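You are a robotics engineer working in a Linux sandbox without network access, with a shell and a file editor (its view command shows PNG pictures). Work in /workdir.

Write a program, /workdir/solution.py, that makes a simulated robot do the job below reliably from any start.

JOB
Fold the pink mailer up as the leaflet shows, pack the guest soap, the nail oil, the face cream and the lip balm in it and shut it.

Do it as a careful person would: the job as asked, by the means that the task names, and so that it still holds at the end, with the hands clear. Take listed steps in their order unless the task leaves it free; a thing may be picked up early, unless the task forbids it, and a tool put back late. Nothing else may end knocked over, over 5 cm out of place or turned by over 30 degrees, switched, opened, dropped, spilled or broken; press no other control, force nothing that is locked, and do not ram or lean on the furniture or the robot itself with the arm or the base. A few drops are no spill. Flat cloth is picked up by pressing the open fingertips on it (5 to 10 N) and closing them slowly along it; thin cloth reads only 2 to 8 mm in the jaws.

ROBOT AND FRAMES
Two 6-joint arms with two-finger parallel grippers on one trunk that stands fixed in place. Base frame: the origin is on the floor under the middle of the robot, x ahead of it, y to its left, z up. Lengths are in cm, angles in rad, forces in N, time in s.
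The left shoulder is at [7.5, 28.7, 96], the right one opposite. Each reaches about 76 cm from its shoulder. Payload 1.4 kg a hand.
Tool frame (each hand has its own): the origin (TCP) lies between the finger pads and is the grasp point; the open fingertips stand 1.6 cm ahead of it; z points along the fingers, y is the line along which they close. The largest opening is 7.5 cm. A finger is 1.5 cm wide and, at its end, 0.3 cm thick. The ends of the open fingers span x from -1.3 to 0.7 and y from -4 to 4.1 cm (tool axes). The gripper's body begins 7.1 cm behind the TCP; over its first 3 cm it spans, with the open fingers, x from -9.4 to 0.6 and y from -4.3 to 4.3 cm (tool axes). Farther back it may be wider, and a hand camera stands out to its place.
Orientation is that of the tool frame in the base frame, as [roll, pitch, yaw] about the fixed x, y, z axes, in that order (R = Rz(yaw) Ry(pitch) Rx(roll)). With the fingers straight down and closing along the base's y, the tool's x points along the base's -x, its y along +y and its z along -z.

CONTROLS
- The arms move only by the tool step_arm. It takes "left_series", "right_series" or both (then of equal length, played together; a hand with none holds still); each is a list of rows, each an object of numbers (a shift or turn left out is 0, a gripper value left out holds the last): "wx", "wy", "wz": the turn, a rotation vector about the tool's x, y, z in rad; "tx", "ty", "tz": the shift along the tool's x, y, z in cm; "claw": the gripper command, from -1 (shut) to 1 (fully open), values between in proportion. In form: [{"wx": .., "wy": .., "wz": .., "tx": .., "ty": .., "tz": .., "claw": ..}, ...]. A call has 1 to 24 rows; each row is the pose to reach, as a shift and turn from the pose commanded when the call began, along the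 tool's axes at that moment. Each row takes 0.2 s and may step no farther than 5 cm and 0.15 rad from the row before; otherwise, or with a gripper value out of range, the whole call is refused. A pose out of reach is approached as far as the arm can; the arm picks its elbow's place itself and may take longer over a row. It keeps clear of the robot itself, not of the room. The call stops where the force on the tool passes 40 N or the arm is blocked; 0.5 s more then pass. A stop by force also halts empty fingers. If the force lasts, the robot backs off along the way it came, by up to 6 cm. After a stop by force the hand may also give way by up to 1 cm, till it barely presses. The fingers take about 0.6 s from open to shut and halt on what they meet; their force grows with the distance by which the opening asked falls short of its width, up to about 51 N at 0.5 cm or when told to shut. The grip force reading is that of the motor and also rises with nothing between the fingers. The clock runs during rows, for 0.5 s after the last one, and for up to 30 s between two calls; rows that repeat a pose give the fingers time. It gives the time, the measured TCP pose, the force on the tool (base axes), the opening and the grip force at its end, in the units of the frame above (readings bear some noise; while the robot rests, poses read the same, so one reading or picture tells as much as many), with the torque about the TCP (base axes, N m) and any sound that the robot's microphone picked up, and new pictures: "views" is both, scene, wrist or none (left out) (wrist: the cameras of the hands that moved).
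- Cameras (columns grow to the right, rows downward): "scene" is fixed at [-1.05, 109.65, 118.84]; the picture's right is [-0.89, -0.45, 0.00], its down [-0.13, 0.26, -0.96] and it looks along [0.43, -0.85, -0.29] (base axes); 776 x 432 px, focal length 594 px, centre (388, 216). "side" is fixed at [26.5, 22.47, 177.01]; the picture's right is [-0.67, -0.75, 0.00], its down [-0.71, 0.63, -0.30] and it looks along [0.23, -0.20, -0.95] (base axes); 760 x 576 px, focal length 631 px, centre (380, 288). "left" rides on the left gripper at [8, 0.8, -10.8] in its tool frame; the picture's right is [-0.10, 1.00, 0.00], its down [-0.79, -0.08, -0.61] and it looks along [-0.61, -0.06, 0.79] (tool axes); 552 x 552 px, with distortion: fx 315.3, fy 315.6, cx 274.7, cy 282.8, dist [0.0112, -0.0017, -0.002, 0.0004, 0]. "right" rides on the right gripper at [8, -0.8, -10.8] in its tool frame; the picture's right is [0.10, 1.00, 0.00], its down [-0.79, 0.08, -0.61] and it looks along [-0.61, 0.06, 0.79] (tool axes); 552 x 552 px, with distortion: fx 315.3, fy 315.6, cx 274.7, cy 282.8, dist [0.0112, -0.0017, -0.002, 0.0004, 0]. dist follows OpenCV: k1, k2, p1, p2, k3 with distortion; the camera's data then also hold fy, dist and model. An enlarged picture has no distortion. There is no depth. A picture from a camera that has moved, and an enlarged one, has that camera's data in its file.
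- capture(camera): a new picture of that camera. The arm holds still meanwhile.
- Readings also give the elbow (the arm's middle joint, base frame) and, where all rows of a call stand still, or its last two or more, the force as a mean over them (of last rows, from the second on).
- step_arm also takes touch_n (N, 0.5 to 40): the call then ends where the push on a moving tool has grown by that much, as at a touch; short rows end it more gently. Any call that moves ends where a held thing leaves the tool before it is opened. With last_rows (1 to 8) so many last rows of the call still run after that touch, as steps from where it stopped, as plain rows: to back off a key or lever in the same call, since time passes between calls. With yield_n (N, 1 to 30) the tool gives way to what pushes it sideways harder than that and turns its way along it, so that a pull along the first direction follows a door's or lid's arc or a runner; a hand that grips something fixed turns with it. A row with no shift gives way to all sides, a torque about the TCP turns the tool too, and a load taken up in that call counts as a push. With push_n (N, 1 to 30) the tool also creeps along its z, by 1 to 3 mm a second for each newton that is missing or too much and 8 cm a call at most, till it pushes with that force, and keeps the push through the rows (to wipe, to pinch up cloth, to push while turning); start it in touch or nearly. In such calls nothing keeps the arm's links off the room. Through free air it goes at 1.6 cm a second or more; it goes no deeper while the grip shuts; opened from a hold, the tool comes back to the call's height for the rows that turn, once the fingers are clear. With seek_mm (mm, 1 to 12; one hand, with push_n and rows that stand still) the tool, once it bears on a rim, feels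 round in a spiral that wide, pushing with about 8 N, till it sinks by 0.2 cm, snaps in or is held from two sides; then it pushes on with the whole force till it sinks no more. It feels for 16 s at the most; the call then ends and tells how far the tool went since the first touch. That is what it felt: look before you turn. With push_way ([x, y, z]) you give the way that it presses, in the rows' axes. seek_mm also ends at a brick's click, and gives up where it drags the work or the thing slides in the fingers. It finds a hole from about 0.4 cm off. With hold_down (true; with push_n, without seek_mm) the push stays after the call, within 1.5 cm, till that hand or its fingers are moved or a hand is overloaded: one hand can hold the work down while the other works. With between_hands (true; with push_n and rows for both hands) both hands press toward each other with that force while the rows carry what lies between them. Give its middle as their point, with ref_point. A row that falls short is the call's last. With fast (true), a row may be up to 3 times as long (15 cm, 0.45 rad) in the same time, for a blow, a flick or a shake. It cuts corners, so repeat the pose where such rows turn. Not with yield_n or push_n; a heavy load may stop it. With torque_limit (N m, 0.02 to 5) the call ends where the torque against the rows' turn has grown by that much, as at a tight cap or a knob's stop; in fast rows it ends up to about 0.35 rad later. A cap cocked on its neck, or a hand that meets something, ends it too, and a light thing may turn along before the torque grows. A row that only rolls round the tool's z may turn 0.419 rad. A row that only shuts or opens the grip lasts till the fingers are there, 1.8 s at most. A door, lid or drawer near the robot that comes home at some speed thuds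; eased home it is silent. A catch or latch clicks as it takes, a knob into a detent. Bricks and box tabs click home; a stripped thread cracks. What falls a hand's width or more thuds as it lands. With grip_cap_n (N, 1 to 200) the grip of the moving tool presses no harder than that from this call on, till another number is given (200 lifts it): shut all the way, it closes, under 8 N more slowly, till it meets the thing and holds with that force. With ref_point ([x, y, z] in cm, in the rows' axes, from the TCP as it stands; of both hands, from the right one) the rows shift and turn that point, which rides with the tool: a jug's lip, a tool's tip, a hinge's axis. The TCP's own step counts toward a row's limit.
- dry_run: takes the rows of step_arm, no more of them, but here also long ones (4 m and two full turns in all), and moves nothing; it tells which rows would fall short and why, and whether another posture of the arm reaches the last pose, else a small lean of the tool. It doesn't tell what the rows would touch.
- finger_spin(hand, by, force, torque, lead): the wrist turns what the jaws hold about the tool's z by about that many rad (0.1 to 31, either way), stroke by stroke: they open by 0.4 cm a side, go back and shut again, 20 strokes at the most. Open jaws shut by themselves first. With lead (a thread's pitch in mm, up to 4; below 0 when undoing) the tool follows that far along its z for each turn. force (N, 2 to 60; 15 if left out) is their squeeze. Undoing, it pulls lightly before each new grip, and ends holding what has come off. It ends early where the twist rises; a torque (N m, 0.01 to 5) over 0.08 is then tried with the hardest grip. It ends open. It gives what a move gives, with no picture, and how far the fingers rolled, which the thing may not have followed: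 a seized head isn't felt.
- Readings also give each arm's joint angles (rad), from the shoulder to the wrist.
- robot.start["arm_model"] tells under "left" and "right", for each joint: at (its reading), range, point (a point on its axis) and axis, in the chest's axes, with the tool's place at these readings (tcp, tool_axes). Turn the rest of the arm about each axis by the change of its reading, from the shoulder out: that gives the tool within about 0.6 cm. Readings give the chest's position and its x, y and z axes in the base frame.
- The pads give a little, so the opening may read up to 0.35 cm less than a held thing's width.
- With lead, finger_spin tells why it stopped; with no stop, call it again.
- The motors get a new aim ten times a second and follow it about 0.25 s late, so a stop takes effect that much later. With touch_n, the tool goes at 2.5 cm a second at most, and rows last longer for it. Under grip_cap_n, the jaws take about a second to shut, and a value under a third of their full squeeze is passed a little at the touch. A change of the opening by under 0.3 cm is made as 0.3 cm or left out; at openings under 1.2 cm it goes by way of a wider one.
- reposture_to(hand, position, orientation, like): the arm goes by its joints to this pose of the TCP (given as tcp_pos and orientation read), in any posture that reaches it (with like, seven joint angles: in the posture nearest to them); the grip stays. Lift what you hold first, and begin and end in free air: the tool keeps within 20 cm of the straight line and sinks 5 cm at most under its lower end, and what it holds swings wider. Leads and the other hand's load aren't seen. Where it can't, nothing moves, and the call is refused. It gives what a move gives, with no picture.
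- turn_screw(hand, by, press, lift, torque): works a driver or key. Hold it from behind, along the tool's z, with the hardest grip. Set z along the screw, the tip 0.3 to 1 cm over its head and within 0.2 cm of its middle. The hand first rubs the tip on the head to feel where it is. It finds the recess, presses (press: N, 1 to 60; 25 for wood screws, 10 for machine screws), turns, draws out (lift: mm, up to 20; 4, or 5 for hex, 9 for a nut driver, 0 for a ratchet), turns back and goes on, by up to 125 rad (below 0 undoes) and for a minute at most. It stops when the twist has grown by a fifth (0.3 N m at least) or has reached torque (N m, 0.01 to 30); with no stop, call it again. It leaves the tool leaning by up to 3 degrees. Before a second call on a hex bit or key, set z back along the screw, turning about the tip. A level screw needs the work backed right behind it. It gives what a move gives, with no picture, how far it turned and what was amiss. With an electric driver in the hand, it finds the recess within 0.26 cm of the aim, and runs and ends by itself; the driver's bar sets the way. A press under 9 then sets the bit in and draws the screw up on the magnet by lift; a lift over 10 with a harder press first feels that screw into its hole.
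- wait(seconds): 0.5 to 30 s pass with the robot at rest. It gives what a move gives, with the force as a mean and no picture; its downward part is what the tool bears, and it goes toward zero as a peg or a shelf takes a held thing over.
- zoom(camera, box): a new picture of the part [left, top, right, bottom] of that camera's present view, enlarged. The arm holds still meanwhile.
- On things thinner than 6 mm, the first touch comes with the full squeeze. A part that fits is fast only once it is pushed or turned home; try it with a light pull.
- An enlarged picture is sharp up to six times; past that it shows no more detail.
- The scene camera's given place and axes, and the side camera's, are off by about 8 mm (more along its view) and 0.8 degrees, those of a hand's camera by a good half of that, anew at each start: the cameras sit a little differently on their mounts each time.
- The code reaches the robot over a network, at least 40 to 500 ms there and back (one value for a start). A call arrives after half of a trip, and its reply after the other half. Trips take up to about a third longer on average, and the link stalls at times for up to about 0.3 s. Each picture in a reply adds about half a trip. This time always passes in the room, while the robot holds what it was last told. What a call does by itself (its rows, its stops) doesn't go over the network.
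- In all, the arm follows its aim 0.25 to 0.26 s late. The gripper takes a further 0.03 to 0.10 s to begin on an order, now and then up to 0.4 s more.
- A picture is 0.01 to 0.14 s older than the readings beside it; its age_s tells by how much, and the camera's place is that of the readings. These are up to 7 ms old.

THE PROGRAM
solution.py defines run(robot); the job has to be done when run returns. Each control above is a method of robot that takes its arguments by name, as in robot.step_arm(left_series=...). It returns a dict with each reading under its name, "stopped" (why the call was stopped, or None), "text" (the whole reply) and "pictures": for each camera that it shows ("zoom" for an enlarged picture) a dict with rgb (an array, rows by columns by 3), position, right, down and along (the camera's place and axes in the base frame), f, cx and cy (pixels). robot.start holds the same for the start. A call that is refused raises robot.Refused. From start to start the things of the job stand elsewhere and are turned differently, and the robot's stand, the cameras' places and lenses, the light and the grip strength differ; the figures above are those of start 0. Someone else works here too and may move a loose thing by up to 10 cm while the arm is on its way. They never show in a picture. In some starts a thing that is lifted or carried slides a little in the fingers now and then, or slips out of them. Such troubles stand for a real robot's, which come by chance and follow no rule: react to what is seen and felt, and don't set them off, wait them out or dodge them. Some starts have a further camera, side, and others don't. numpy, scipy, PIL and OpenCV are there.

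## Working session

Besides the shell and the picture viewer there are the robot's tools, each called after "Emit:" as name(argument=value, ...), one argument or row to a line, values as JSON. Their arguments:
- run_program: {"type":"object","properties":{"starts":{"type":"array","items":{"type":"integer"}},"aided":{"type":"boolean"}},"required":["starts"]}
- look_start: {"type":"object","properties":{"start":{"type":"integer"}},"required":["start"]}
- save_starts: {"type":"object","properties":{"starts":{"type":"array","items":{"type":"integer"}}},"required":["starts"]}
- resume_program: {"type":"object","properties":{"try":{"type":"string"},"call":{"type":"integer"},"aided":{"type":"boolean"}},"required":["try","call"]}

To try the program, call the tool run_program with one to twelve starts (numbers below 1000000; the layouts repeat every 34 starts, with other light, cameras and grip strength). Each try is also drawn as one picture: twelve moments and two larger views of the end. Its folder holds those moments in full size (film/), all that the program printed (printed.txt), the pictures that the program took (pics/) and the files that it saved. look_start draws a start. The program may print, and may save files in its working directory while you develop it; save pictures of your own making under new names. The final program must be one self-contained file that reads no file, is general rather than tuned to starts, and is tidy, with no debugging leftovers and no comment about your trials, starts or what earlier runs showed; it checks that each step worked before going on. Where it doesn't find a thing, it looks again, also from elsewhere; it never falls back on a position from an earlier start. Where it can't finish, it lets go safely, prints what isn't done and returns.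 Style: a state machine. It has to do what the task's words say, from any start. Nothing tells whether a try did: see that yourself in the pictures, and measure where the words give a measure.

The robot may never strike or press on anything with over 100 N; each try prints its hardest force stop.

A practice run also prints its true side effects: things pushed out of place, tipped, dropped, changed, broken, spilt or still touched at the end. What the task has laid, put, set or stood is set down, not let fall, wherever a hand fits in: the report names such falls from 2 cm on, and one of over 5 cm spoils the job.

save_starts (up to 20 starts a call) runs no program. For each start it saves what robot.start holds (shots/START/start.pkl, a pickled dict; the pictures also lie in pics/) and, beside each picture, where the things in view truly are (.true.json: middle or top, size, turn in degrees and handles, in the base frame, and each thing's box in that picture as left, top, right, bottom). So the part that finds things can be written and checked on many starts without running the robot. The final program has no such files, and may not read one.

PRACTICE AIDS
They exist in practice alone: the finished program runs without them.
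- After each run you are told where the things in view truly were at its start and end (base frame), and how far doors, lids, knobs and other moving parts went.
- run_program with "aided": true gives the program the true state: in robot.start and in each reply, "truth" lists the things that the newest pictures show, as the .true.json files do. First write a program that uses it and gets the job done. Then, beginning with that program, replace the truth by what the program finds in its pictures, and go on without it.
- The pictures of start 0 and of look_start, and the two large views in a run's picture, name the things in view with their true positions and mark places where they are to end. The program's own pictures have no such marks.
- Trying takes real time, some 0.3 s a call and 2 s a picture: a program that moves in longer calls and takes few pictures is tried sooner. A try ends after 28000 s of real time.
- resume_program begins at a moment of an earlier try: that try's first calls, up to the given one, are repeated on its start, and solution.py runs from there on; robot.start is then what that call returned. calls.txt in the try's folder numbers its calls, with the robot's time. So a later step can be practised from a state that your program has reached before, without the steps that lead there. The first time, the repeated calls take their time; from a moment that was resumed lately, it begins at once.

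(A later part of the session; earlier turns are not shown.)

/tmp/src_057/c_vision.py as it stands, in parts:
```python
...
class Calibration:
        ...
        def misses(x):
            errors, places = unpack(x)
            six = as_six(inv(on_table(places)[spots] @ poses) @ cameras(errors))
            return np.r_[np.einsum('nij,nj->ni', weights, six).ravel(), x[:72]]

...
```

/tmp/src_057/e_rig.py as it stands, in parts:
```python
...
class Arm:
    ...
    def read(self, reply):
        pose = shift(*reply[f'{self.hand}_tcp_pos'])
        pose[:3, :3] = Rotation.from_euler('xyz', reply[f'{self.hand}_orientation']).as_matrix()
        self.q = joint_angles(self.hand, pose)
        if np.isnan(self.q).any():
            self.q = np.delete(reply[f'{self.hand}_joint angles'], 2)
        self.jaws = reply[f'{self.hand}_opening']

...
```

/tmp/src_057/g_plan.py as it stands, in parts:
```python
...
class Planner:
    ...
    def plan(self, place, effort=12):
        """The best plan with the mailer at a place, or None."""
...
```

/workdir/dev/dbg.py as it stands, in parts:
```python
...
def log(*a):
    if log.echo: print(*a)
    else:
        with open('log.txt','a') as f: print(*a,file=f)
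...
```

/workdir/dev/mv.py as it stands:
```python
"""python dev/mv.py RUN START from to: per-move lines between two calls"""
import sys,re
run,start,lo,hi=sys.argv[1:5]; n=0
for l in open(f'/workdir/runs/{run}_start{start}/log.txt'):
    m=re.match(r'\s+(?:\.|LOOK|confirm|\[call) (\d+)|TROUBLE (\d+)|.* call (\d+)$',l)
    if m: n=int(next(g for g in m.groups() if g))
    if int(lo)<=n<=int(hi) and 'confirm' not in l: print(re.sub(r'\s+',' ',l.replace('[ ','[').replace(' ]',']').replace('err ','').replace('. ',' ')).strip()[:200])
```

```bash
cd /workdir && grep -h "^END" runs/05[57]_start*/log.txt | cut -c1-40; python dev/mv.py 057 10 351 390 | cut -c1-200;  python dev/mv.py 057 10 484 524 | cut -c1-200; cat src/b_box.py
```

```text
END 376 1083.7 clicks 0 cpu 165 {'left':
END 634 1961.5 clicks 4 cpu 302 {'left':
END 1031 3113.2 clicks 4 cpu 574 {'left'
END 624 1891.8 clicks 4 cpu 289 {'left':
END 666 2745.0 clicks 4 cpu 863 {'left':
END 729 2981.4 clicks 4 cpu 923 {'left':
END 701 2072.5 clicks 4 cpu 275 {'left':
END 929 3219.0 clicks 2 cpu 1022 {'left'
END 564 1591.9 clicks 4 cpu 174 {'left':
END 536 2226.9 clicks 0 cpu 1765 {'left'
END 594 1716.1 clicks 4 cpu 231 {'left':
END 629 1778.9 clicks 4 cpu 214 {'left':
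END 562 1643.7 clicks 4 cpu 226 {'left':
END 588 1870.2 clicks 4 cpu 216 {'left':
LOOK 351 1061s n2 sh0.86 cpu5 (39.04 15.34 15.2) front=80 back=79 tuck=-3 lfe=89 lbe=85 lo=53 lt=46 li=67 rfe=87 rbe=83 ro=51 rt=53 ri=62
(-0.02 0.03 0.4) tuck=-3 lt=3 li=-3
-- rolling_sides left
plan left -2.79 [-0.6,11.9,5.6] up[-3,6,8] cam[-9,-2,-3] hold [-5.6,-1.9,3.5] up[0,-7,7] cam[0,-7,-7] call 351
354 r [0.2 0.3 0.1] F [-0.4 -0.6 0.2] jaw 0.24
355 r [-0.1 -0.2 -0.5] F [-0.6 -0.5 -13.8] jaw 0.24
358 l [-0 -0.2 -0.1] F [-0.5 -0.9 -0.7] jaw 4.17
359 l [-0.3 -0 -0.2] F [-0.3 -0 -2.1] jaw 3.85
360 l [-0.4 -0.2 -0.2] F [0.1 0.7 -0.7] jaw 3.46
361 l [-0.2 -0.2 -0.3] F [-0.3 -0.3 2.2] jaw 0.94
363 l [-0.4 -0.1 -0.4] F [-0.5 -0.4 -11.1] jaw 0.88
364 r [-0.1 -0 -0.3] F [-0 -0 -0.1] jaw 3.46
367 r [-0.2 -0.2 -0.1] F [-3.2 0.4 -9.1] jaw 0.21
369 r [-0 -0.2 -0.3] F [-0.6 0.3 0.5] jaw 3.5
371 r [-1.8 1 -1.5] F [-1.6 -0.9 -9.1] jaw 3.64
372 r [-2.3 1 -1.6] F [-0.8 -0.7 -19.8] jaw 4.97
374 r [-0.1 -0 -0.2] F [0.8 0.8 -0.] jaw 7.49
377 r [-0.9 0.5 -1.] F [-0.3 -0.1 0.2] jaw 4.41
378 r [-1.7 -0.8 -1.8] F [0 0 0.1] jaw 3.81
379 r [-0.8 -0.5 -1.1] F [0.2 -0 -0.2] jaw 3.5
380 r [-0.1 0.6 -0.2] F [0.1 0.4 0.4] jaw 0.84
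382 r [-1.3 -0 -1.5] F [-0.7 -0.2 -10.4] jaw 0.84
383 l [-0.2 0.1 -0.1] F [0.1 -0.1 0.2] jaw 6.96
385 r [-0.1 -0.1 -0.5] F [-0.4 -0.1 1.3] jaw 7.03
LOOK 389 1197s n2 sh0.90 cpu5 (39.54 15.29 17.9) front=83 back=79 lfe=87 lbe=85 lo=52 lt=52 li=61 rfe=87 rbe=85 ro=14 rt=43 ri=65
(-0.02 -0.01 0.0) lt=9 li=-10 ri=7
-- rolling_sides left
plan left -1.93 [-0.9,12.0,5.7] up[-3,6,8] cam[-10,-2,-2] hold [-5.6,-5.8,3.4] up[0,-5,9] cam[0,-9,-5] call 389
LOOK 484 1574s n2 sh0.85 cpu4 (42.22 15.90 24.9) front=80 back=78 lfe=86 lbe=85 lo=52 lt=42 li=73 rfe=86 rbe=84 ro=12 rt=67 ri=55
(-0.01 0.02 -0.1) ri=-9
plan left -2.92 [-1.0,11.5,4.8] up[-3,4,9] cam[-10,-1,-3] hold [-5.6,-4.8,3.5] up[0,-6,8] cam[0,-8,-6] call 484
488 r [0.2 0.1 0.] F [-0.1 -0 -0.2] jaw 0.24
489 r [-0.1 -0.2 -0.5] F [-0.5 -0.1 -13.9] jaw 0.24
492 l [0.1 -0.2 -0.1] F [-0.5 -1.1 -1.] jaw 4.23
493 l [-0.4 0.4 -0.6] F [-0.8 0 0.5] jaw 3.95
494 l [-0.1 0.1 -0.4] F [-0.3 -0 0.] jaw 3.67
495 l [0.1 -0.1 -0.2] F [-0.4 -0.7 1.6] jaw 0.88
497 l [-0 -0 -0.3] F [-0.7 -0.6 -11.2] jaw 0.88
498 r [-0.1 0 -0.3] F [-0.1 -0.2 -0.1] jaw 3.53
501 r [-0.3 -0.1 -0.2] F [-3.6 0.1 -8.2] jaw 0.21
503 r [-0 -0.2 -0.5] F [-2.1 -0.1 1.6] jaw 3.5
505 r [-1.5 1.4 -1.6] F [-1.2 -0 -8.8] jaw 3.6
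506 r [-1.9 1.4 -1.1] F [-0.1 0.3 -20.4] jaw 5.0
508 r [-0.1 0 -0.3] F [0.1 0.2 -0.1] jaw 7.49
511 r [-0.5 1.4 -0.4] F [-0.3 -0.7 -0.9] jaw 4.38
512 r [-0.3 2.6 0.1] F [-0.5 -2.7 -2.5] jaw 4.06
513 r [0.4 0.8 0.5] F [-0.5 -1.5 -2.2] jaw 3.39
514 r [0.4 1.2 0.8] F [0.1 -0.6 -1.] jaw 0.88
516 r [-1.3 0.7 -1.5] F [-0.6 -0.6 -10.9] jaw 0.88
517 l [0 -0.1 -0.1] F [-0.2 -0.1 0.5] jaw 6.96
519 r [-0 -0.1 -0.4] F [-0.1 0 0.7] jaw 7.0
LOOK 523 1713s n2 sh0.92 cpu6 (42.34 15.41 26.5) front=79 back=79 lid=-3 lfe=85 lbe=86 lo=52 lt=51 li=62 rfe=50 rbe=85 ro=11 rt=59 ri=51
(-0.03 0.02 -0.4) lt=8 li=-8
-- rolling_sides left
plan left -3.69 [1.2,11.4,4.6] up[-5,3,8] cam[-9,-1,-5] hold [-5.6,-5.3,3.4] up[0,-5,8] cam[0,-8,-5] call 523


# ---------------------------------------------------------------- the mailer

CARD = 0.3
HALF_DEPTH, HALF_WIDTH = 5.68, 9.33
WALLS, FLAP = ('front', 'back'), ('outer', 'top', 'inner')
YIELD = np.array([0.8, 1.1, 0])  # N cm at which each cm of a crease along u or v gives way


def _arc(u, v, radius, first, last, count):
    return [(u + radius * np.cos(a), v + radius * np.sin(a)) for a in np.linspace(first, last, count) * DEG]


def _both_halves(half):
    return half + [(u, -v) for u, v in half[::-1] if abs(v) > 1e-6]


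def _make_panels():
    """For each panel of the flat blank: its parent, a point and the axis of its crease, and its outline."""
    panels = {
        'base': (None, (0, 0), (1, 0), _both_halves([(-5.68, 9.33), (5.68, 9.33)])),
        'front': ('base', (-5.68, 0), (0, 1),
                  _both_halves([(-5.68, 9.0), (-11.43, 9.0)] + _arc(-11.43, 0, 1.05, 90, 0, 4))),
        'back': ('base', (5.68, 0), (0, -1), _both_halves([(5.68, 9.0), (11.4, 9.0)])),
        'lid': ('back', (11.4, 0), (0, -1), _both_halves([(11.4, 8.2), (22.3, 8.2)])),
        'tuck': ('lid', (22.3, 0), (0, -1), _both_halves([(22.3, 7.73)] + _arc(25.25, 5.53, 2.2, 90, 0, 5)))}
    ear = [(6.0, 9.0), (6.0, 13.75), (6.4, 14.22), (9.65, 14.22), (11.05, 11.7), (11.25, 9.0)]
    wing = [(11.65, 8.2), (12.1, 9.65), (13.0, 10.85), (14.4, 12.0), (16.25, 13.07), (19.93, 13.07), (21.65, 8.2)]
    for side, s in SIDE.items():
        for name, parent, crease, outline in (
                ('front ear', 'front', 9.0, [(-u, v) for u, v in ear]),
                ('back ear', 'back', 9.0, ear),
                ('outer', 'base', 9.33, [(-5.78, 9.33), (5.78, 9.33), (5.78, 15.15), (-5.78, 15.15)]),
                ('top', f'{side} outer', 15.15, [(-5.38, 15.15), (5.38, 15.15), (5.35, 15.85), (-5.35, 15.85)]),
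                ('inner', f'{side} top', 15.85, [(-5.35, 15.85), (5.35, 15.85), (5.05, 21.37), (4.0, 21.37), (3.8, 21.7),
                                                (2.1, 21.7), (1.9, 21.37), (-1.9, 21.37), (-2.1, 21.7), (-3.8, 21.7),
                                                (-4.0, 21.37), (-5.05, 21.37)]),
                ('wing', 'lid', 8.2, wing)):
            panels[f'{side} {name}'] = (parent, (0, s * crease), (s, 0), [(u, s * v) for u, v in outline])
    return panels


PANELS = _make_panels()
NAMES = list(PANELS)
LATCHED = {name: {'top': 93, 'inner': 86}.get(name.split()[-1], 89.7) for name in NAMES if name.split()[-1] in (*WALLS, *FLAP, 'ear')}
PARENT = [NAMES.index(p[0]) if p[0] else -1 for p in PANELS.values()]
CREASE_AT = np.array([(*p[1], 0.0) for p in PANELS.values()])
CREASE_AXIS = np.array([(*p[2], 0.0) for p in PANELS.values()])
OUTLINES = [np.array([(u, v, 0.0) for u, v in p[3]]) for p in PANELS.values()]
CREASE_MOMENT = {name: np.ptp(outline[np.abs((outline - at) @ np.cross(axis, EZ)) < 0.01] @ (axis * YIELD))
                 for name, outline, at, axis in list(zip(NAMES, OUTLINES, CREASE_AT, CREASE_AXIS))[1:]}
HULLS = [ConvexHull(outline[:, :2]).equations for outline in OUTLINES]


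def _ancestry():
    """[i, j] tells whether panel i moves with the crease of panel j."""
    moves = np.eye(len(NAMES), dtype=bool)
    for i in range(1, len(NAMES)):
        moves[i] |= moves[PARENT[i]]
    return moves


def _panel_chart():
    chart = np.full((1000, 1000), 255, np.uint8)
    for i, outline in enumerate(OUTLINES):
        cv2.fillPoly(chart, [np.round((outline[:, :2] + [15, 25]) * 320).astype(np.int32)], i, shift=4)
    return chart


MOVES_WITH = _ancestry()
PANEL_CHART = _panel_chart()


def panel_at(points):
    """The number of the panel at these points of the flat blank; 255 off it."""
    cell = np.clip(np.nan_to_num((points[..., :2] + [15, 25]) * 20 + 0.5), 0, 999).astype(int)
    return PANEL_CHART[cell[..., 1], cell[..., 0]]


def _rim_samples(spacing=0.5):
    """Points along all outlines: their panel, place, outward direction, and whether they lie on a cut edge."""
    rows = []
    for i, outline in enumerate(OUTLINES):
        ends = np.roll(outline, -1, 0)
        winding = np.sign(np.cross(outline, ends)[:, 2].sum())
        for a, b in zip(outline, ends):
            count = int(np.linalg.norm(b - a) / spacing)
            outward = winding * np.cross(unit(b - a), EZ)
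            rows += [(i, a + (b - a) * (k + 0.5) / count, outward) for k in range(count)]
    panel, point, outward = map(np.array, zip(*rows))
    return panel, point, outward, panel_at(point + 0.12 * outward) == 255


def _face_samples():
    points = np.array([(u, v, 0.0) for u in np.arange(-11.3, 28) for v in np.arange(-21.0, 22)])
    panel = panel_at(points)
    return np.r_[panel[panel != 255], RIM_PANEL[RIM_CUT]], np.r_[points[panel != 255], RIM_POINT[RIM_CUT]]


RIM_PANEL, RIM_POINT, RIM_OUT, RIM_CUT = _rim_samples()
FACE_PANEL, FACE_POINT = _face_samples()


class Mailer:
    """The mailer's place (x, y, yaw), its creases' angles (in degrees when indexed) and the panel that it lies on."""

    def __init__(self, place, angles=None, lying='base'):
        self.place = np.array(place, float)
        self.lying = lying
        self.angles = np.zeros(len(NAMES)) if angles is None else np.array(angles, float)

    def __getitem__(self, name):
        return self.angles[NAMES.index(name)] / DEG

    def rolled(self, side):
        return self[f'{side} outer'] > 78 and sum(self[f'{side} {part}'] for part in FLAP) > 235

    def curled(self, side):
        """Whether a side flap has been rolled in before; it is then taken by its outer wall."""
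        return self[f'{side} top'] + self[f'{side} inner'] > 60

    def changed(self, angles=(), place=None, lying='base'):
        other = Mailer(self.place if place is None else place, self.angles, lying)
        for name, angle in dict(angles).items():
            other.angles[NAMES.index(name)] = angle * DEG
        return other

    @property
    def pose(self):
        return on_table(self.place)

    def frames(self):
        """For each panel, the pose that takes it from the flat blank to where it is."""
        folds = np.tile(np.eye(4), (len(NAMES), 1, 1))
        folds[:, :3, :3] = Rotation.from_rotvec(CREASE_AXIS * self.angles[:, None]).as_matrix()
        folds[:, :3, 3] = CREASE_AT - np.einsum('nij,nj->ni', folds[:, :3, :3], CREASE_AT)
        for i in range(1, len(NAMES)):
            folds[i] = folds[PARENT[i]] @ folds[i]
        return self.pose @ shift(z=CARD / 2) @ inv(folds[NAMES.index(self.lying)]) @ folds

    def frame(self, name):
        """One panel's pose in the mailer's own frame."""
        return inv(self.pose) @ self.frames()[NAMES.index(name)]

    def points(self):
        """Points all over the card."""
        return apply(self.frames()[FACE_PANEL], FACE_POINT[:, None])[:, 0]

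    def distance(self, points, panels=NAMES):
        """How far points are from the card."""
        flat = np.ascontiguousarray(points.reshape(-1, 3).T, np.float32)
        nearest = np.full(flat.shape[1], np.inf, np.float32)
        for name, back, hull in zip(NAMES, inv(self.frames()), HULLS):
            if name in panels:
                planes = np.r_[back[2:3], hull @ back[[0, 1, 3]]].astype(np.float32)
                beyond = planes[:, :3] @ flat + planes[:, 3:]
                nearest = np.minimum(nearest, beyond[0]**2 + np.maximum(beyond[1:].max(0), 0)**2)
        return np.sqrt(nearest).reshape(points.shape[:-1]) - CARD / 2

    def by_crease(self, name, along, radius, angle=None, behind=0.0):
        """A point of the mailer's frame on a panel folded to an angle, or so far behind its outer face."""
        i = NAMES.index(name)
        shape = self if angle is None else self.changed({name: angle})
        flat = CREASE_AT[i] + np.multiply.outer(along, np.abs(CREASE_AXIS[i])) + radius * np.cross(EZ, CREASE_AXIS[i])
        return apply(inv(self.pose) @ shape.frames()[i], np.atleast_2d(flat - (behind + CARD / 2) * EZ))
```

```bash
cd /workdir
python dev/mv.py 057 14 234 338 | cut -c1-200; ls runs/057_start14/pics | sed -n 1,400p | tr '\n' ' ' | grep -o '2[3-9][0-9]_[a-z]*.png' | tr '\n' ' '
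```

```text
LOOK 234 696s n2 sh0.93 cpu3 (37.15 17.10 20.8) front=80 back=35
(-0.02 0.00 -0.2)
plan left -0.42 [15.1,11.0,7.1] up[1,1,10] cam[0,-10,1] hold [-0.2,-19.3,0.3] up[0,0,10] cam[0,10,0] call 234
238 r [-0.4 -0.4 -0.3] F [-0 0.4 -18.6] jaw 6.44
241 l [-0.4 -0 -0.3] F [-0.1 0.5 1.] jaw 5.29
242 l [-0.7 -0.2 -0.2] F [-0.5 0.9 2.] jaw 3.07
243 l [-0.3 -0.3 -0.2] F [-0.9 1.1 2.] jaw 2.48
244 l [-0.1 0.1 -0.3] F [-1.3 0.1 0.3] jaw 2.48
245 l [0.3 0.3 -0.2] F [-1.6 -0.6 -0.7] jaw 2.49
246 l [1.9 0.1 0.3] F [-3.1 -0.7 -1.3] jaw 2.49
247 l [-0.4 0.3 -0.3] F [-0 0.2 0.5] jaw 2.46
249 l [-0 0.1 -0.1] F [-0 -0.3 -0.1] jaw 2.46
250 r [-0.3 -0.2 -0.2] F [0.1 -0.1 -0.2] jaw 6.45
LOOK 254 769s n2 sh0.83 cpu4 (37.10 17.14 20.9) front=77 back=49 lid=4 tuck=3 lw=30
(-0.00 0.04 0.0)
-- raising_back 143 20
plan left -0.39 [13.5,11.1,9.6] up[1,1,10] cam[0,-10,1] hold [-0.4,-19.9,0.7] up[-1,-6,8] cam[-2,-8,-6] call 254
257 r [-0.7 -0.2 -0.4] F [ 0 0.2 -18.7] jaw 5.66
259 l [-0.5 -0.1 -0.3] F [0.2 0.6 1.4] jaw 3.28
260 l [-0.8 0 -0.2] F [-0 0.3 0.6] jaw 2.39
261 l [-0.5 0.2 -0.4] F [-0.9 0.1 1.] jaw 2.39
262 l [-0.2 0.3 -0.4] F [-1.1 -0.3 0.2] jaw 2.39
263 l [0.1 0.3 -0.3] F [-1 -0.1 0.6] jaw 2.39
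264 l [-0.1 0.5 -0.3] F [-0.5 -0.8 -0.3] jaw 2.38
266 l [0.1 0.1 -0.1] F [0.1 -0.6 -0.4] jaw 2.38
267 r [-0.1 0.3 -0.1] F [-0.1 -0.5 -0.3] jaw 5.66
LOOK 271 829s n2 sh0.89 cpu3 (37.09 17.14 21.0) front=80 back=56 lid=4 lw=29
(0.03 -0.06 0.1)
-- raising_back 143 20
plan left -0.53 [12.2,11.6,11.0] up[2,4,9] cam[1,-9,4] hold [-0.6,-16.9,0.4] up[1,-2,10] cam[-5,8,2] call 271
275 r [-0.2 -0.2 -0.3] F [-0 0.3 -18.7] jaw 4.47
277 l [-0.4 -0.2 -0.1] F [-0.1 1.1 1.] jaw 2.51
278 l [-0.4 0.1 -0.4] F [-0.8 -0.3 0.3] jaw 2.51
279 l [-0.5 0.1 -0.6] F [-0.6 1.2 2.] jaw 2.51
280 l [-0.3 0.2 -0.5] F [-0.6 0.6 1.2] jaw 2.51
281 l [-0 0.2 -0.3] F [-0.6 0.6 0.9] jaw 2.51
282 l [-0.5 0.2 -0.4] F [0.4 1.6 2.4] jaw 2.51
284 l [0 -0.2 -0.1] F [0.1 1.2 1.2] jaw 2.51
285 r [-0 0 0.] F [-0.3 -0 -0.6] jaw 4.47
LOOK 289 891s n2 sh0.92 cpu3 (37.05 17.19 21.0) front=80 back=57 lid=4 lw=29
(-0.01 0.01 -0.2)
-- raising_back 143 20
plan left -0.86 [12.2,11.1,11.2] up[2,4,9] cam[1,-9,4] hold [0.6,-19.6,0.6] up[-1,-6,8] cam[-1,-8,-6] call 289
292 r [-0.8 0 -0.4] F [-0.1 -0.5 -17.3] jaw 6.05
294 l [-0.5 -0.1 -0.3] F [0.1 1.1 1.] jaw 2.52
295 l [-0.4 -0.1 -0.3] F [-0.5 1.5 2.1] jaw 2.52
296 l [-0.7 -0 -0.4] F [-0.4 1.6 2.1] jaw 2.52
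297 l [-0.5 0.1 -0.4] F [-0.4 0.9 1.] jaw 2.52
298 l [0 0.1 -0.4] F [-0.5 1.2 1.4] jaw 2.52
299 l [-0.5 0.3 -0.4] F [0.4 0.8 1.5] jaw 2.52
301 l [-0.1 -0.2 0.] F [0.1 1.1 1.] jaw 2.52
302 r [-0.3 0.2 0.] F [-0 -0.6 -1.1] jaw 6.06
LOOK 306 951s n2 sh0.93 cpu4 (37.03 17.18 21.1) front=80 back=57 lid=4 lw=29
(-0.07 -0.00 0.0)
-- raising_back 143 20
carry to (38.27 18.70 15.2) call 306
311 l [-0 0.2 -0.3] F [-1 -0.4 3.2] jaw 0.21
312 l [-0.1 0.1 -0.1] F [-0.1 -0.2 0.9] jaw 0.21
313 l [-0.1 0.2 -0.1] F [-0.2 -0.4 1.7] jaw 3.51
314 l [0.1 0.2 0.1] F [-0.1 -0.2 -0.1] jaw 3.51
-> (38.27 18.70 15.2)
LOOK 318 982s n2 sh0.92 cpu3 (38.00 18.48 15.3) front=78 back=55 lid=3 tuck=3 lw=28
(-0.08 -0.00 0.1)
plan left -0.45 [13.4,10.9,10.0] up[-2,-1,10] cam[0,-10,-1] hold [-1.6,-16.2,0.5] up[2,-2,10] cam[-6,8,3] call 318
321 r [-0.1 -0.3 -0.3] F [-0.1 0.5 -18.7] jaw 4.56
324 l [-0.1 0.3 -0.2] F [-0.6 -0.5 0.7] jaw 2.56
325 l [-0.6 0.3 -0.3] F [-0.4 -0.6 0.2] jaw 2.56
326 l [-1.1 0.4 -0.4] F [-0.5 -0.7 -0.2] jaw 2.56
327 l [-0.5 0.4 -0.3] F [-0.8 -0.8 -0.7] jaw 2.56
328 l [-0.2 0.3 -0.3] F [-1.3 -0.5 0.4] jaw 2.56
329 l [0.1 0.3 -0.1] F [-1.1 -0.8 -0.4] jaw 2.56
330 l [-0.2 0.3 -0.3] F [-1.5 -0.4 1.9] jaw 2.56
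332 l [-0.1 -0.1 -0.1] F [-0.1 0.1 0.6] jaw 2.55
333 r [-0.1 -0.2 -0.4] F [-0.3 -0.1 -0.4] jaw 4.56
LOOK 337 1047s n2 sh0.90 cpu4 (37.97 18.52 15.1) front=78 back=76 lid=4 lw=30
(-0.11 -0.00 0.1)
-- folding_ear left front ear 143 10
carry to (45.78 15.51 7.2) call 337
244_left.png 245_right.png 248_left.png 263_left.png 264_right.png 267_left.png 276_left.png 277_right.png 280_right.png 298_left.png 299_right.png 
```

```bash
cd /workdir && cat > dev/backs.py <<'E'
import sys,re,glob
for f in sorted(glob.glob('/workdir/runs/%s_start*/log.txt'%sys.argv[1])):
    L=open(f).read().split('\n'); last=''; cnt=0
    for i,l in enumerate(L):
        if l.startswith('-- raising_back'):
            j=i+1; cnt+=1
            if cnt>5: break
            while j<len(L) and not L[j].startswith('--'): j+=1
            seg=L[i:j]
            k=[n for n,x in enumerate(seg) if 'plan ' in x]
            if not k: continue
            k=k[0]
            def state(lines):
                n=[n for n,x in enumerate(lines) if 'LOOK' in x]
                if not n: return {}
                a=dict((p,float(q)) for p,q in re.findall(r'(\w+)=(-?\d+)',lines[n[-1]])); e=dict((p,float(q)) for p,q in re.findall(r'(\w+)=(-?\d+)',lines[n[-1]+1]))
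                return {p:a.get(p,0)-e.get(p,0) for p in ['back','lid','lw','rw']}
            s0=state(L[:i+k]); s1=state(seg[k:])
            pl=re.sub(r'\s+',' ',seg[k]).strip(); hand=pl.split()[1][0]
            print(f.split('/')[3][:3],f.split('/')[3][9:],pl[5:].split('hold')[0],*[int(v) for v in s0.values()],'->',*[int(v) for v in s1.values()],'T' if any('TROUBLE' in x for x in seg) else '')
E
python dev/backs.py '05[457]'
```

```text
054 0 left -0.41 [18.5,10.9,6.1] up[-2,-1,10] cam[0,-10,-1]  35 0 0 0 -> 80 0 0 0 
054 1 left -0.22 [18.3,10.6,6.4] up[-1,0,10] cam[0,-10,0]  36 0 0 0 -> 80 0 0 0 
054 15 left -0.29 [18.4,10.6,6.4] up[-1,0,10] cam[0,-10,0]  37 0 0 0 -> 80 0 0 0 
054 2 left -0.30 [18.2,11.0,6.2] up[-1,0,10] cam[0,-10,0]  36 0 0 0 -> 80 0 0 0 
054 3 left -0.42 [18.3,11.5,6.1] up[-2,0,10] cam[0,-10,0]  36 0 0 0 -> 78 0 0 0 
054 4 left -0.23 [18.3,10.5,6.4] up[-1,0,10] cam[0,-10,0]  36 0 0 0 -> 76 3 0 0 
055 12 right -0.49 [18.5,-10.6,6.7] up[-1,-6,8] cam[1,-8,-6]  37 0 0 0 -> 52 0 0 0 T
055 12 right -0.38 [17.1,-11.4,9.4] up[-4,-6,7] cam[3,-8,-5]  52 0 0 0 -> 53 0 0 0 T
055 12 right -0.38 [16.6,-11.1,9.7] up[-2,-6,8] cam[2,-8,-6]  53 0 0 0 -> 53 0 0 0 T
055 12 right -0.39 [16.8,-11.4,9.6] up[-3,-6,7] cam[2,-8,-6]  53 0 0 0 -> 53 0 0 0 T
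055 12 right -0.42 [16.5,-11.3,9.7] up[-2,-6,8] cam[2,-8,-5]  53 0 0 0 -> 53 0 0 0 T
055 13 left -0.30 [17.9,10.6,6.8] up[1,0,10] cam[0,-10,0]  36 0 0 0 -> 80 0 0 0 
055 17 right -0.51 [18.3,-11.2,6.2] up[-1,-7,8] cam[1,-8,-7]  34 0 0 0 -> 79 0 0 0 
055 22 left -0.38 [18.5,10.6,6.2] up[-1,0,10] cam[0,-10,0]  36 0 0 0 -> 79 1 3 0 
055 5 right -0.51 [17.9,-10.7,7.2] up[1,-6,8] cam[0,-8,-6]  37 0 0 0 -> 79 0 0 0 
055 6 left -0.50 [17.3,11.4,7.5] up[3,6,8] cam[-2,8,-5]  35 0 0 0 -> 79 0 8 0 
055 8 left -0.32 [18.3,11.3,5.3] up[0,0,10] cam[0,-10,0]  31 0 0 0 -> 80 0 0 0 
057 10 left -0.27 [16.1,10.7,5.8] up[-2,0,10] cam[0,-10,0]  35 0 0 0 -> 79 0 0 0 
057 11 left -0.49 [15.8,11.5,5.7] up[-2,0,10] cam[0,-10,0]  35 0 0 0 -> 80 0 0 0 
057 14 left -0.42 [15.1,11.0,7.1] up[1,1,10] cam[0,-10,1]  35 0 0 0 -> 49 4 30 0 
057 14 left -0.39 [13.5,11.1,9.6] up[1,1,10] cam[0,-10,1]  49 4 30 0 -> 56 4 29 0 
057 14 left -0.53 [12.2,11.6,11.0] up[2,4,9] cam[1,-9,4]  56 4 29 0 -> 57 4 29 0 
057 14 left -0.86 [12.2,11.1,11.2] up[2,4,9] cam[1,-9,4]  57 4 29 0 -> 57 4 29 0 
057 14 left -0.45 [13.4,10.9,10.0] up[-2,-1,10] cam[0,-10,-1]  55 3 28 0 -> 76 4 30 0 
057 16 left -0.34 [15.9,11.3,5.7] up[-2,-1,10] cam[0,-10,-1]  34 0 0 0 -> 81 0 0 0 
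057 46 right -0.47 [15.3,-11.3,6.8] up[0,-6,8] cam[0,-8,-6]  34 0 0 16 -> 79 0 0 0 
057 7 left -0.26 [15.9,10.4,6.1] up[-1,0,10] cam[0,-10,0]  35 0 0 0 -> 79 0 0 0 
057 9 left -0.25 [16.0,11.1,5.9] up[-2,0,10] cam[0,-10,0]  37 0 0 0 -> 80 0 0 0 
```

```bash
cd /workdir && cat src/d_room.py src/g_plan.py; cat rs.sh mk.sh; cat dev/r2.py
```

```text
# ---------------------------------------------------------------- keeping clear

def _hand_balls():
    """Balls that cover a hand: x, y, z and radius in the tool frame, and the finger (-1, 0, 1) that carries each."""
    finger = ((0.15, 0.15, (0.45, -0.45)), (1.0, 0.25, (0.35, -1.1)), (2.0, 0.35, (0.25, -0.75, -1.75)),
              (3.0, 0.52, (0.1, -1.1, -2.3)), (4.0, 0.75, (-0.15, -1.5, -2.95)), (5.5, 1.1, (-0.5, -2.5, -4.5)),
              (7.0, 1.4, (-0.8, -3.2, -5.6, -8.0)))
    balls = [(x, side * radius, TIP - back, radius, side) for back, radius, xs in finger for x in xs for side in (-1, 1)]
    balls += [(x, y, -8.3, 1.5, 0) for x in (-1, -4.4, -7.8) for y in (-2.9, 0, 2.9)]
    balls += [(-4.4, 0, -12, 3.0, 0), (-4.4, 0, -16.6, 3.3, 0), (8.7, 0, -11.7, 1.7, 0), (5.5, 0, -11.5, 1.0, 0),
              (2.5, 0, -11.5, 1.0, 0)]
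    return np.array(balls)


HAND_BALLS = _hand_balls()
WRIST_BALLS = np.array([(6.7, 0, -7.6, 3.7), (6.4, 0, -4.5, 3.2)])
FOREARM_BALLS = np.array([(25, 0, 5.7, 5.2), (20.5, 0, 5.8, 5.2), (15, 0, 5, 5.7), (9, 0, 4.5, 6.8), (2.5, 0, 4.5, 8.4),
                          (-0.5, 0, 0, 6.8)])
UPPER_BALLS = np.array([(0, 0, 0, 6), (0, 0, 7, 5), (0, 0, 13, 4.5), (0, 0, 19, 4.5)])
BALL_RADII = np.r_[HAND_BALLS[:, 3], WRIST_BALLS[:, 3], FOREARM_BALLS[:, 3], UPPER_BALLS[:, 3]]
BEHIND_TIP = np.r_[TIP - HAND_BALLS[:, 2], [20] * len(WRIST_BALLS), [30] * len(FOREARM_BALLS), [60] * len(UPPER_BALLS)]


def hand_balls(pose, opening):
    return apply(pose, HAND_BALLS[:, :3] + np.asarray(opening, float)[..., None, None] / 2 * HAND_BALLS[:, 4:] * EY)


def arm_balls(model, q, opening):
    """The middles of the balls that cover an arm."""
    links = model.links(q)
    return np.concatenate([hand_balls(links[5], opening), apply(links[3], WRIST_BALLS[:, :3]),
                           apply(links[2], FOREARM_BALLS[:, :3]), apply(links[1], UPPER_BALLS[:, :3])], -2)


def _outer_balls():
    """Enough of the balls to tell how near two arms are."""
    middles, chosen = hand_balls(np.eye(4), WIDE), []
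    for k in np.argsort(-HAND_BALLS[:, 3], kind='stable'):
        if all(np.linalg.norm(middles[k] - middles[j]) + HAND_BALLS[k, 3] - HAND_BALLS[j, 3] > 2.5 for j in chosen):
            chosen.append(k)
    return np.r_[chosen, 0, 1, len(HAND_BALLS):len(BALL_RADII)]


OUTER_BALLS = _outer_balls()


def gap_between(balls, others):
    """For each posture of one arm, its smallest gap to the other arm in any of its postures."""
    balls, others, radii = balls[..., OUTER_BALLS, :], others[..., OUTER_BALLS, :].reshape(-1, 3), BALL_RADII[OUTER_BALLS]
    apart = np.unique(np.round(others / 1.5) @ [1e6, 1e3, 1] + np.resize(radii, len(others)) / 10, return_index=True)[1]
    distance = (cdist(balls.reshape(-1, 3), others[apart]) - radii[apart % len(radii)]).min(1)
    return (distance.reshape(balls.shape[:-1]) - radii).min(-1)


def grid_cells(points):
    cell = np.clip(np.round(np.nan_to_num(points[..., :2]) - GRID[0, 0, :2]), 0, np.array(GRID.shape[:2]) - 1).astype(int)
    return cell[..., 0], cell[..., 1]


class Room:
    """What stands on and around the table, as heights over its grid."""

    def __init__(self):
        self.body_front = 16.6
        self.free = np.zeros(GRID.shape[:2], bool)
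        self.set_heights(np.where(GRID[..., 0] > 64, 30.0, 3.5))

    def set_heights(self, heights, goods=()):
        self.heights = heights
        heights = np.max([heights] + [np.where(good.beside(GRID) < 0.5, 3.0, -5) for good in goods], 0)
        self.near = np.array([cv2.dilate(heights.astype(np.float32), disc(radius)) for radius in range(11)])

    def gaps(self, balls):
        """How far each ball is above what lies under it."""
        under = self.near[(np.ceil(BALL_RADII + 0.6).astype(int), *grid_cells(balls))]
        return np.where(BEHIND_TIP > 30, np.inf, balls[..., 2] - BALL_RADII - TABLE - under)

    def body_gap(self, balls):
        """For each posture of an arm, its smallest gap to the robot's platform, its mast and its own upper arm."""
        x, y, z = np.moveaxis(balls, -1, 0)
        platform = np.hypot(np.maximum(x - self.body_front, 0), np.maximum(z - 90, 0)) + np.select([BEHIND_TIP > 30, BEHIND_TIP == 30], [99, 0.8])
        shoulder, upward = balls[..., -4:-3, :], unit(balls[..., -1:, :] - balls[..., -4:-3, :])
        along = np.clip(((balls - shoulder) * upward).sum(-1, keepdims=True), 0, UPPER_ARM)
        upper_arm = np.where(BEHIND_TIP < 30, np.linalg.norm(balls - shoulder - along * upward, axis=-1) - 5.5, 99)
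        return (np.min([np.hypot(x + 1, y) - 4, platform, upper_arm], 0) - BALL_RADII).min(-1)

    def conflicts(self, mailer, places, margin=2, overhang=4.0):
        """For each place, how many points of the mailer would meet something there or lack the table's support."""
        points = apply(on_table(places) @ inv(mailer.pose), mailer.points()[::5])
        base = apply(on_table(places), OUTLINES[0])
        meets = points[..., 2] < TABLE + 1.2 * self.near[(margin, *grid_cells(points))] - 1
        meets |= (points[..., 0] < 17) & (points[..., 2] > 81)
        return meets.sum(-1) + 20 * (self.depth[grid_cells(base)] < -overhang).sum(-1)

    def survey(self, views, mailer):
        """Maps the bare table, its front edge and the board from views of the flat blank and its surroundings."""
        blank = panel_at(apply(inv(mailer.pose), GRID)) != 255
        beside = grown(blank, 2) & ~blank
        table, wood = np.zeros((2, *blank.shape))
        for view in views:
            red, blue, light = tints(view.rgb)
            even = ndimage.gaussian_gradient_magnitude(np.log(light), 1.2) < 0.018
            patches, count = ndimage.label(opened((np.abs(red) < 0.09) & (np.abs(blue) < 0.11) & even & ~view.hidden, 2))
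            pixels = view.project(GRID)[0]
            patches = ndimage.map_coordinates(patches, [pixels[..., 1], pixels[..., 0]], order=0)
            table += (patches > 0) & (np.bincount(patches[beside], minlength=count + 1) > 8)[patches]
            wood += view.from_above(view.wood)
        rows = np.flatnonzero((table > 0).any(0))
        ys, nearest = GRID[0, rows, 1], GRID[(table[:, rows] > 0).argmax(0), 0, 0]
        slopes, starts = np.meshgrid(np.arange(-0.35, 0.35, 0.005), np.arange(12, 45, 0.25))
        behind = nearest - starts[..., None] - slopes[..., None] * ys
        best = ((np.abs(behind) < 0.7).sum(-1) - (behind < -1).sum(-1)).argmax()
        self.depth = GRID[..., 0] - starts.flat[best] - slopes.flat[best] * GRID[..., 1] + 1.0
        self.free = ~grown(~grown((table > 0) | blank, 2), 2) & (self.depth > 0)
        self.free |= grown(self.free, 4) & (self.depth >= 0) & (self.depth < 5) & ~grown(opened((wood > 0.5) & (self.depth > 3), 2), 2)
        low = self.free | (self.depth < 28) | grown(ndimage.binary_fill_holes(grown(opened(wood > 0.5, 1), 1)), 3)
        board = ndimage.gaussian_filter(1.0 * ((wood > 0.5) & (self.depth > 2) & ~self.free), 5)
        self.board = GRID.reshape(-1, 3)[np.argmax(board * ndimage.uniform_filter(1.0 * self.free, 45)**2)]
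        heights = np.minimum(3.5 + 2 * ndimage.distance_transform_edt(~low), 30)
        self.set_heights(np.where(self.depth < 0, -5, np.where(self.free, 0, heights)))


# ---------------------------------------------------------------- planning

HOLD_TWIST = 13.0  # N cm that a hold bears for each cm between its fingers
MOST_GIVE = 21.5  # an arm that is told to go farther than this beyond what it presses on counts as blocked


def sliding(forces):
    """What is left of pushes on the card after the friction that they cause themselves."""
    level = forces * [1, 1, 0]
    return unit(level) * np.maximum(np.linalg.norm(level, axis=-1) + 0.4 * np.minimum(forces[..., 2], 0), 0)[..., None]


def worth(margins):
    """Rates margins that are scaled so that 1 is plenty; any that is used up rules a choice out."""
    margins = np.nan_to_num(np.array(np.broadcast_arrays(*margins)), nan=-1.0)
    return np.where(margins.min(0) > 0, -(np.maximum(1 - margins, 0)**2).sum(0), -np.inf)


@dataclasses.dataclass
class Plan:
    """A hand and a way for a stroke, and the stroke and way with which the other hand holds the card."""
    score: float
    place: np.ndarray
    hand: str
    way: int
    hold: tuple


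class Planner:
    """Chooses among the ways of one stroke, wherever the mailer lies."""

    def __init__(self, rig, stroke):
        self.rig, self.room, self.stroke, self.held = rig, rig.room, stroke, stroke.keys[0].held
        merits = worth([stroke.gaps / 1.2]) - stroke.costs
        self.ways = np.argsort(-merits)[:min(np.isfinite(merits).sum(), 3000)]
        self.merits = merits[self.ways]
        self.poses, self.openings, self.forces = (
            np.stack([getattr(key, part)[self.ways] for key in stroke.keys], 1) for part in ('pose', 'opening', 'force'))
        self.sequels = [Planner(rig, sequel) for sequel in stroke.sequels]

    def hold(self):
        return self.stroke.holding()

    def room_gaps(self, balls):
        """Gaps to the room and the robot; the fingers may touch the bare table, but not at its edge."""
        gaps, heights = self.room.gaps(balls), balls[..., 2] - BALL_RADII - TABLE
        touching = (gaps >= heights - 0.01) & (gaps > -0.1) & (BEHIND_TIP < 6)
        at_edge = (np.abs(self.room.depth[grid_cells(balls)]) < 2) & (heights < 0.15)
        return np.minimum(np.select([at_edge, touching], [-1.0, 9.0], gaps).min(-1), self.room.body_gap(balls))

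    def wrist_gaps(self, balls, place, keys):
        """Gaps between the card and the wrist or forearm, which are given for each of these keys."""
        behind = (BEHIND_TIP >= 20) & (BEHIND_TIP <= 30)
        balls = apply(self.stroke.mailer.pose @ inv(on_table(place)), balls[..., behind, :])
        return np.min([(key.shape.distance(balls[:, k]) - BALL_RADII[behind]).min(1) for k, key in enumerate(keys)], 0) + 0.5

    def _workers(self, hand, place, most):
        """The best ways for a hand on its own: their scores, numbers and balls."""
        model, count = self.rig.arms[hand].model, len(self.stroke.keys)
        merits = self.merits + self.stroke.suits[hand][self.ways]
        rows = np.flatnonzero(np.isfinite(merits))
        for key in (0, -1, count // 3, 2 * count // 3):
            rows = rows[ease(model.joints(on_table(place) @ self.poses[rows, key])) > 0.04]
        rows = rows[:20 * most]
        q = model.joints(on_table(place) @ self.poses[rows])
        told = q + yielding(hand, q, self.forces[rows] @ on_table(place)[:3, :3].T)
        room = np.minimum(ease(q), joint_room(told) + 0.03).min(1)
        good = (room > 0.04) & (np.abs(np.diff(q, axis=1)).max((1, 2)) < 1.5)
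        rows, room = rows[good], room[good]
        balls, told = (arm_balls(model, angles[good], self.openings[rows]) for angles in (q, told))
        gaps = np.min([self.room_gaps(balls).min(1), self.room.body_gap(told).min(1), self.wrist_gaps(balls, place, self.stroke.keys)], 0)
        scores = worth([room / 0.2, gaps / 1.5]) + merits[rows]
        held = [key.held for key in self.stroke.keys]
        return [(scores[k], rows[k], np.r_[balls[k, held], told[k, held]]) for k in np.argsort(-scores)[:most] if np.isfinite(scores[k])]

    def _holders(self, hand, place, most):
        """Holds that a hand can take on its own: their scores, ways and balls."""
        model, first, last = self.rig.arms[hand].model, self.hold.keys[0], self.hold.keys[self.hold.pause]
        ways = np.flatnonzero(self.hold.gaps > 0.3)[:3000]
        above, poses = on_table(place) @ first.pose[ways], on_table(place) @ last.pose[ways]
        room = np.minimum(*(ease(model.joints(ends), 0.6) for ends in (above, shift(z=-3) @ poses)))
        rows = np.flatnonzero((room > 0.02) & (self.room.depth[grid_cells(poses[:, :3, 3])] > 1 + last.opening[ways] / 2))
        rows = rows[np.argsort(-np.minimum(room[rows], 0.2), kind='stable')[:most]]
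        ways, q = ways[rows], model.joints(poses[rows])
        told, openings = q + yielding(hand, q, last.force[ways]), last.opening[ways]
        balls, room = arm_balls(model, q, openings), np.fmin(room[rows], joint_room(told))
        keys = self.stroke.keys[::2]
        gaps = np.minimum(self.hold.gaps[ways], self.wrist_gaps(np.repeat(balls[:, None], len(keys), 1), place, keys))
        pressed = arm_balls(model, told, openings)
        give = np.linalg.norm(pressed[:, 0] - balls[:, 0], axis=1)
        margins = [room / 0.2, self.room_gaps(balls) / 1.5, gaps / 2.0, (self.room.body_gap(pressed) - 0.5) / 2.5, (MOST_GIVE - give) / 4]
        return worth(margins) - self.hold.costs[ways], ways, balls

    def plan(self, place, effort=12):
        """The best plan with the mailer at a place, or None."""
        best = None
        for hand in SIDE:
            workers = self._workers(hand, place, effort)
            if workers and self.held:
                hold_scores, holds, hold_balls = self._holders(OTHER[hand], place, 25 * effort)
                poses, openings = (getattr(self.hold.keys[self.hold.pause], part)[holds] for part in ('pose', 'opening'))
                if not np.isfinite(hold_scores).any():
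                    continue
            if workers and self.sequels:
                workers = self._with_sequels(hand, place, workers)
            for score, row, balls in workers:
                hold = None
                if best is not None and score < best.score:
                    break
                if self.held:
                    levers = self.poses[row, :, :3, 3] - poses[:, None, :3, 3]
                    strain = np.abs(np.cross(levers, sliding(self.forces[row]))[..., 2]).max(1) / (HOLD_TWIST * np.maximum(openings, 2))
                    scores = hold_scores + 0.6 * worth([1 - strain])
                    scores[gap_between(hold_balls, balls[len(balls) // 2]) < 1.5] = -np.inf
                    free = np.isfinite(scores)
                    scores[free] += worth([(gap_between(hold_balls[free], balls) - 1.5) / 3])
                    score, hold = score + scores.max(), (self.hold, holds[scores.argmax()])
                if np.isfinite(score) and (best is None or score > best.score):
                    best = Plan(score, place, hand, self.ways[row], hold)
        return best

    def beside(self, hand, place, postures):
        """For each posture (as balls) in which the other arm may stay, the score and number of a hand's best way."""
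        workers = self._workers(hand, place, 40)
        if not workers:
            return np.full(len(postures), -np.inf), [None] * len(postures)
        scores = np.array([score + worth([(gap_between(postures, balls) - 1.5) / 3]) for score, _, balls in workers])
        return scores.max(0), [self.ways[workers[k][1]] for k in scores.argmax(0)]

    def _with_sequels(self, hand, place, workers):
        """The ways of a hand, rated also by the worst stroke that the other hand is to make beside it."""
        postures = np.array([balls[self.stroke.pause] for _, _, balls in workers])
        worst = np.min([sequel.beside(OTHER[hand], place, postures)[0] for sequel in self.sequels], 0)
        rated = [(score + 0.5 * extra, row, balls) for (score, row, balls), extra in zip(workers, worst) if np.isfinite(extra)]
        return sorted(rated, key=lambda worker: -worker[0])

    def other_places(self, wanted=8):
        """Plans with the mailer moved to where there is room for it, the best first."""
        mailer, random, room = self.stroke.mailer, self.rig.random, self.room
        places = random.uniform([24, -4, -130 * DEG], [54, 36, 150 * DEG], (5000, 3))
        places = places[room.conflicts(mailer, places, 3, 1.0) == 0]
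        costs = (np.abs(places[:, 2] - mailer.place[2]) / 5 + np.abs(places[:, 2] - 20 * DEG) / 8
                 + np.linalg.norm(places[:, :2] - mailer.place[:2], axis=1) / 150
                 + np.linalg.norm(places[:, :2] - [34, 4], axis=1) / 80)
        plans = []
        for k in np.argsort(costs + random.uniform(0, 0.3, len(costs)))[:500]:
            plan = self.plan(places[k], 4)
            if plan is not None:
                plans.append((plan.score - costs[k], plan))
                if sum(plan.score > -0.6 for _, plan in plans) + len(plans) / 5 > wanted:
                    break
        return [plan for _, plan in sorted(plans, key=lambda entry: -entry[0])]
#!/bin/bash
# ./rs.sh "RUN:CALL RUN:CALL" file...   builds a solution.py that resumes from one of these checkpoints
cd /workdir; L=$1; shift; ./mk.sh dev/x.py "$@"; echo "CK=[" >> solution.py
for k in $L; do echo "r'''$(cat runs/${k%:*}/ck$(printf %03d ${k#*:}).txt)'''," >> solution.py; done; echo "]" >> solution.py
#!/bin/bash
cd /workdir; cat src/[a-j]_*.py dev/dbg.py "$@" > solution.py
# roll bench on the twin; exec after ./rs.sh 054_start4:265
LAYOUT=globals().get("LAYOUT",4); exec(open('/workdir/dev/ck.py').read()); log=lambda *a:0
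Bench.confirm=lambda *a:0
def _look(b): b.let_go(); b.mailer=b.seen=tw.mailer().changed()
Bench.look=_look
M0=b.mailer; R0=tw.m.jnt_range.copy(); Q0=tw.d.qpos.copy(); C0=tw.d.ctrl.copy(); CMD0=dict(tw.cmd)
def reset(angles={},lock=(),place=None):
    tw.m.jnt_range[:]=R0; tw.d.qpos[:]=Q0; tw.d.qvel[:]=0; tw.d.ctrl[:]=C0; tw.cmd.update(CMD0); m=M0.changed(angles,place); tw.put(m)
    for n in lock: tw.m.jnt_range[tw.cj[NAMES.index(n)-1]]=(m[n]+np.array([-.3,.3]))*DEG
    b.holder=None; b.rig.note(tw.wait(1))
    for k,(h,a) in enumerate(b.rig.arms.items()): a.aim=a.told=C0[8*k:][:6].copy()
    b.look()
def trace(side,every=.4,cont=False,when=lambda m:True):
    tick=Twin.tick; nxt=[0]
    def t(s):
        tick(s)
        if s.d.time>=nxt[0]:
            nxt[0]=s.d.time+every; m=s.mailer()
            if not when(m): return
            q=s.d.qpos[s.qa[side]:][:8]; tip=apply(inv(m.pose),tip_of(tool_pose(side,q[:6]))[None])[0]*[1,SIDE[side],1]; j=q[6:].sum()*100
            print(f'{s.d.time:.1f}',*(f'{m[n]:.0f}' for n in ['front','back']+[f'{side} {p}' for p in FLAP]),'tip',np.round(tip-[0,j/2,0],1),f'jaw {j:.1f}',*([re.sub(r"[ ']+",' ',l).replace(side,'') for l in s.contacts().split('\n') if side in l and 'world' not in l] if cont else []))
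    Twin.tick=t; return lambda: setattr(Twin,'tick',tick)
def do(design,*a,**k):
    st=design(b.mailer,b.rig.random,*a,**k); P=Planner(b.rig,st); p=P.plan(b.mailer.place)
    if p is None:
        p=P.other_places(2)[0]; a_=tw.m.joint('box').qposadr[0]; pl=p.place; tw.d.qpos[a_:a_+7]=[pl[0]/100,pl[1]/100,.7415,np.cos(pl[2]/2),0,0,np.sin(pl[2]/2)]; b.rig.wait(.5); b.look(); print('   moved to',pp(pl))
    try: b.make(st,p)
    except Trouble as t: print('   T',t); b.back_off()
    b.let_go(); b.rig.wait(1); b.look(); tw.say(f'{design.__name__} {a} {p.hand[0]}{p.score:.2f}')
def trace2(names,every=.6,cont=True,when=lambda m,c:bool(c)):
    tick=Twin.tick; nxt=[0]
    def t(s):
        tick(s)
        if s.d.time>=nxt[0]:
            nxt[0]=s.d.time+every; m=s.mailer(); c=[re.sub(r"[ ']+",' ',l).replace('( ','(').replace(' )',')').replace(' , ',',') for l in s.contacts().split('\n') if re.search(r'f-?1',l)]
            if when(m,c): print(f'{s.d.time:.1f}',pp(m.place),*(f'{m[n]:.0f}' for n in names),*(c if cont else []))
    Twin.tick=t; return lambda: setattr(Twin,'tick',tick)
```

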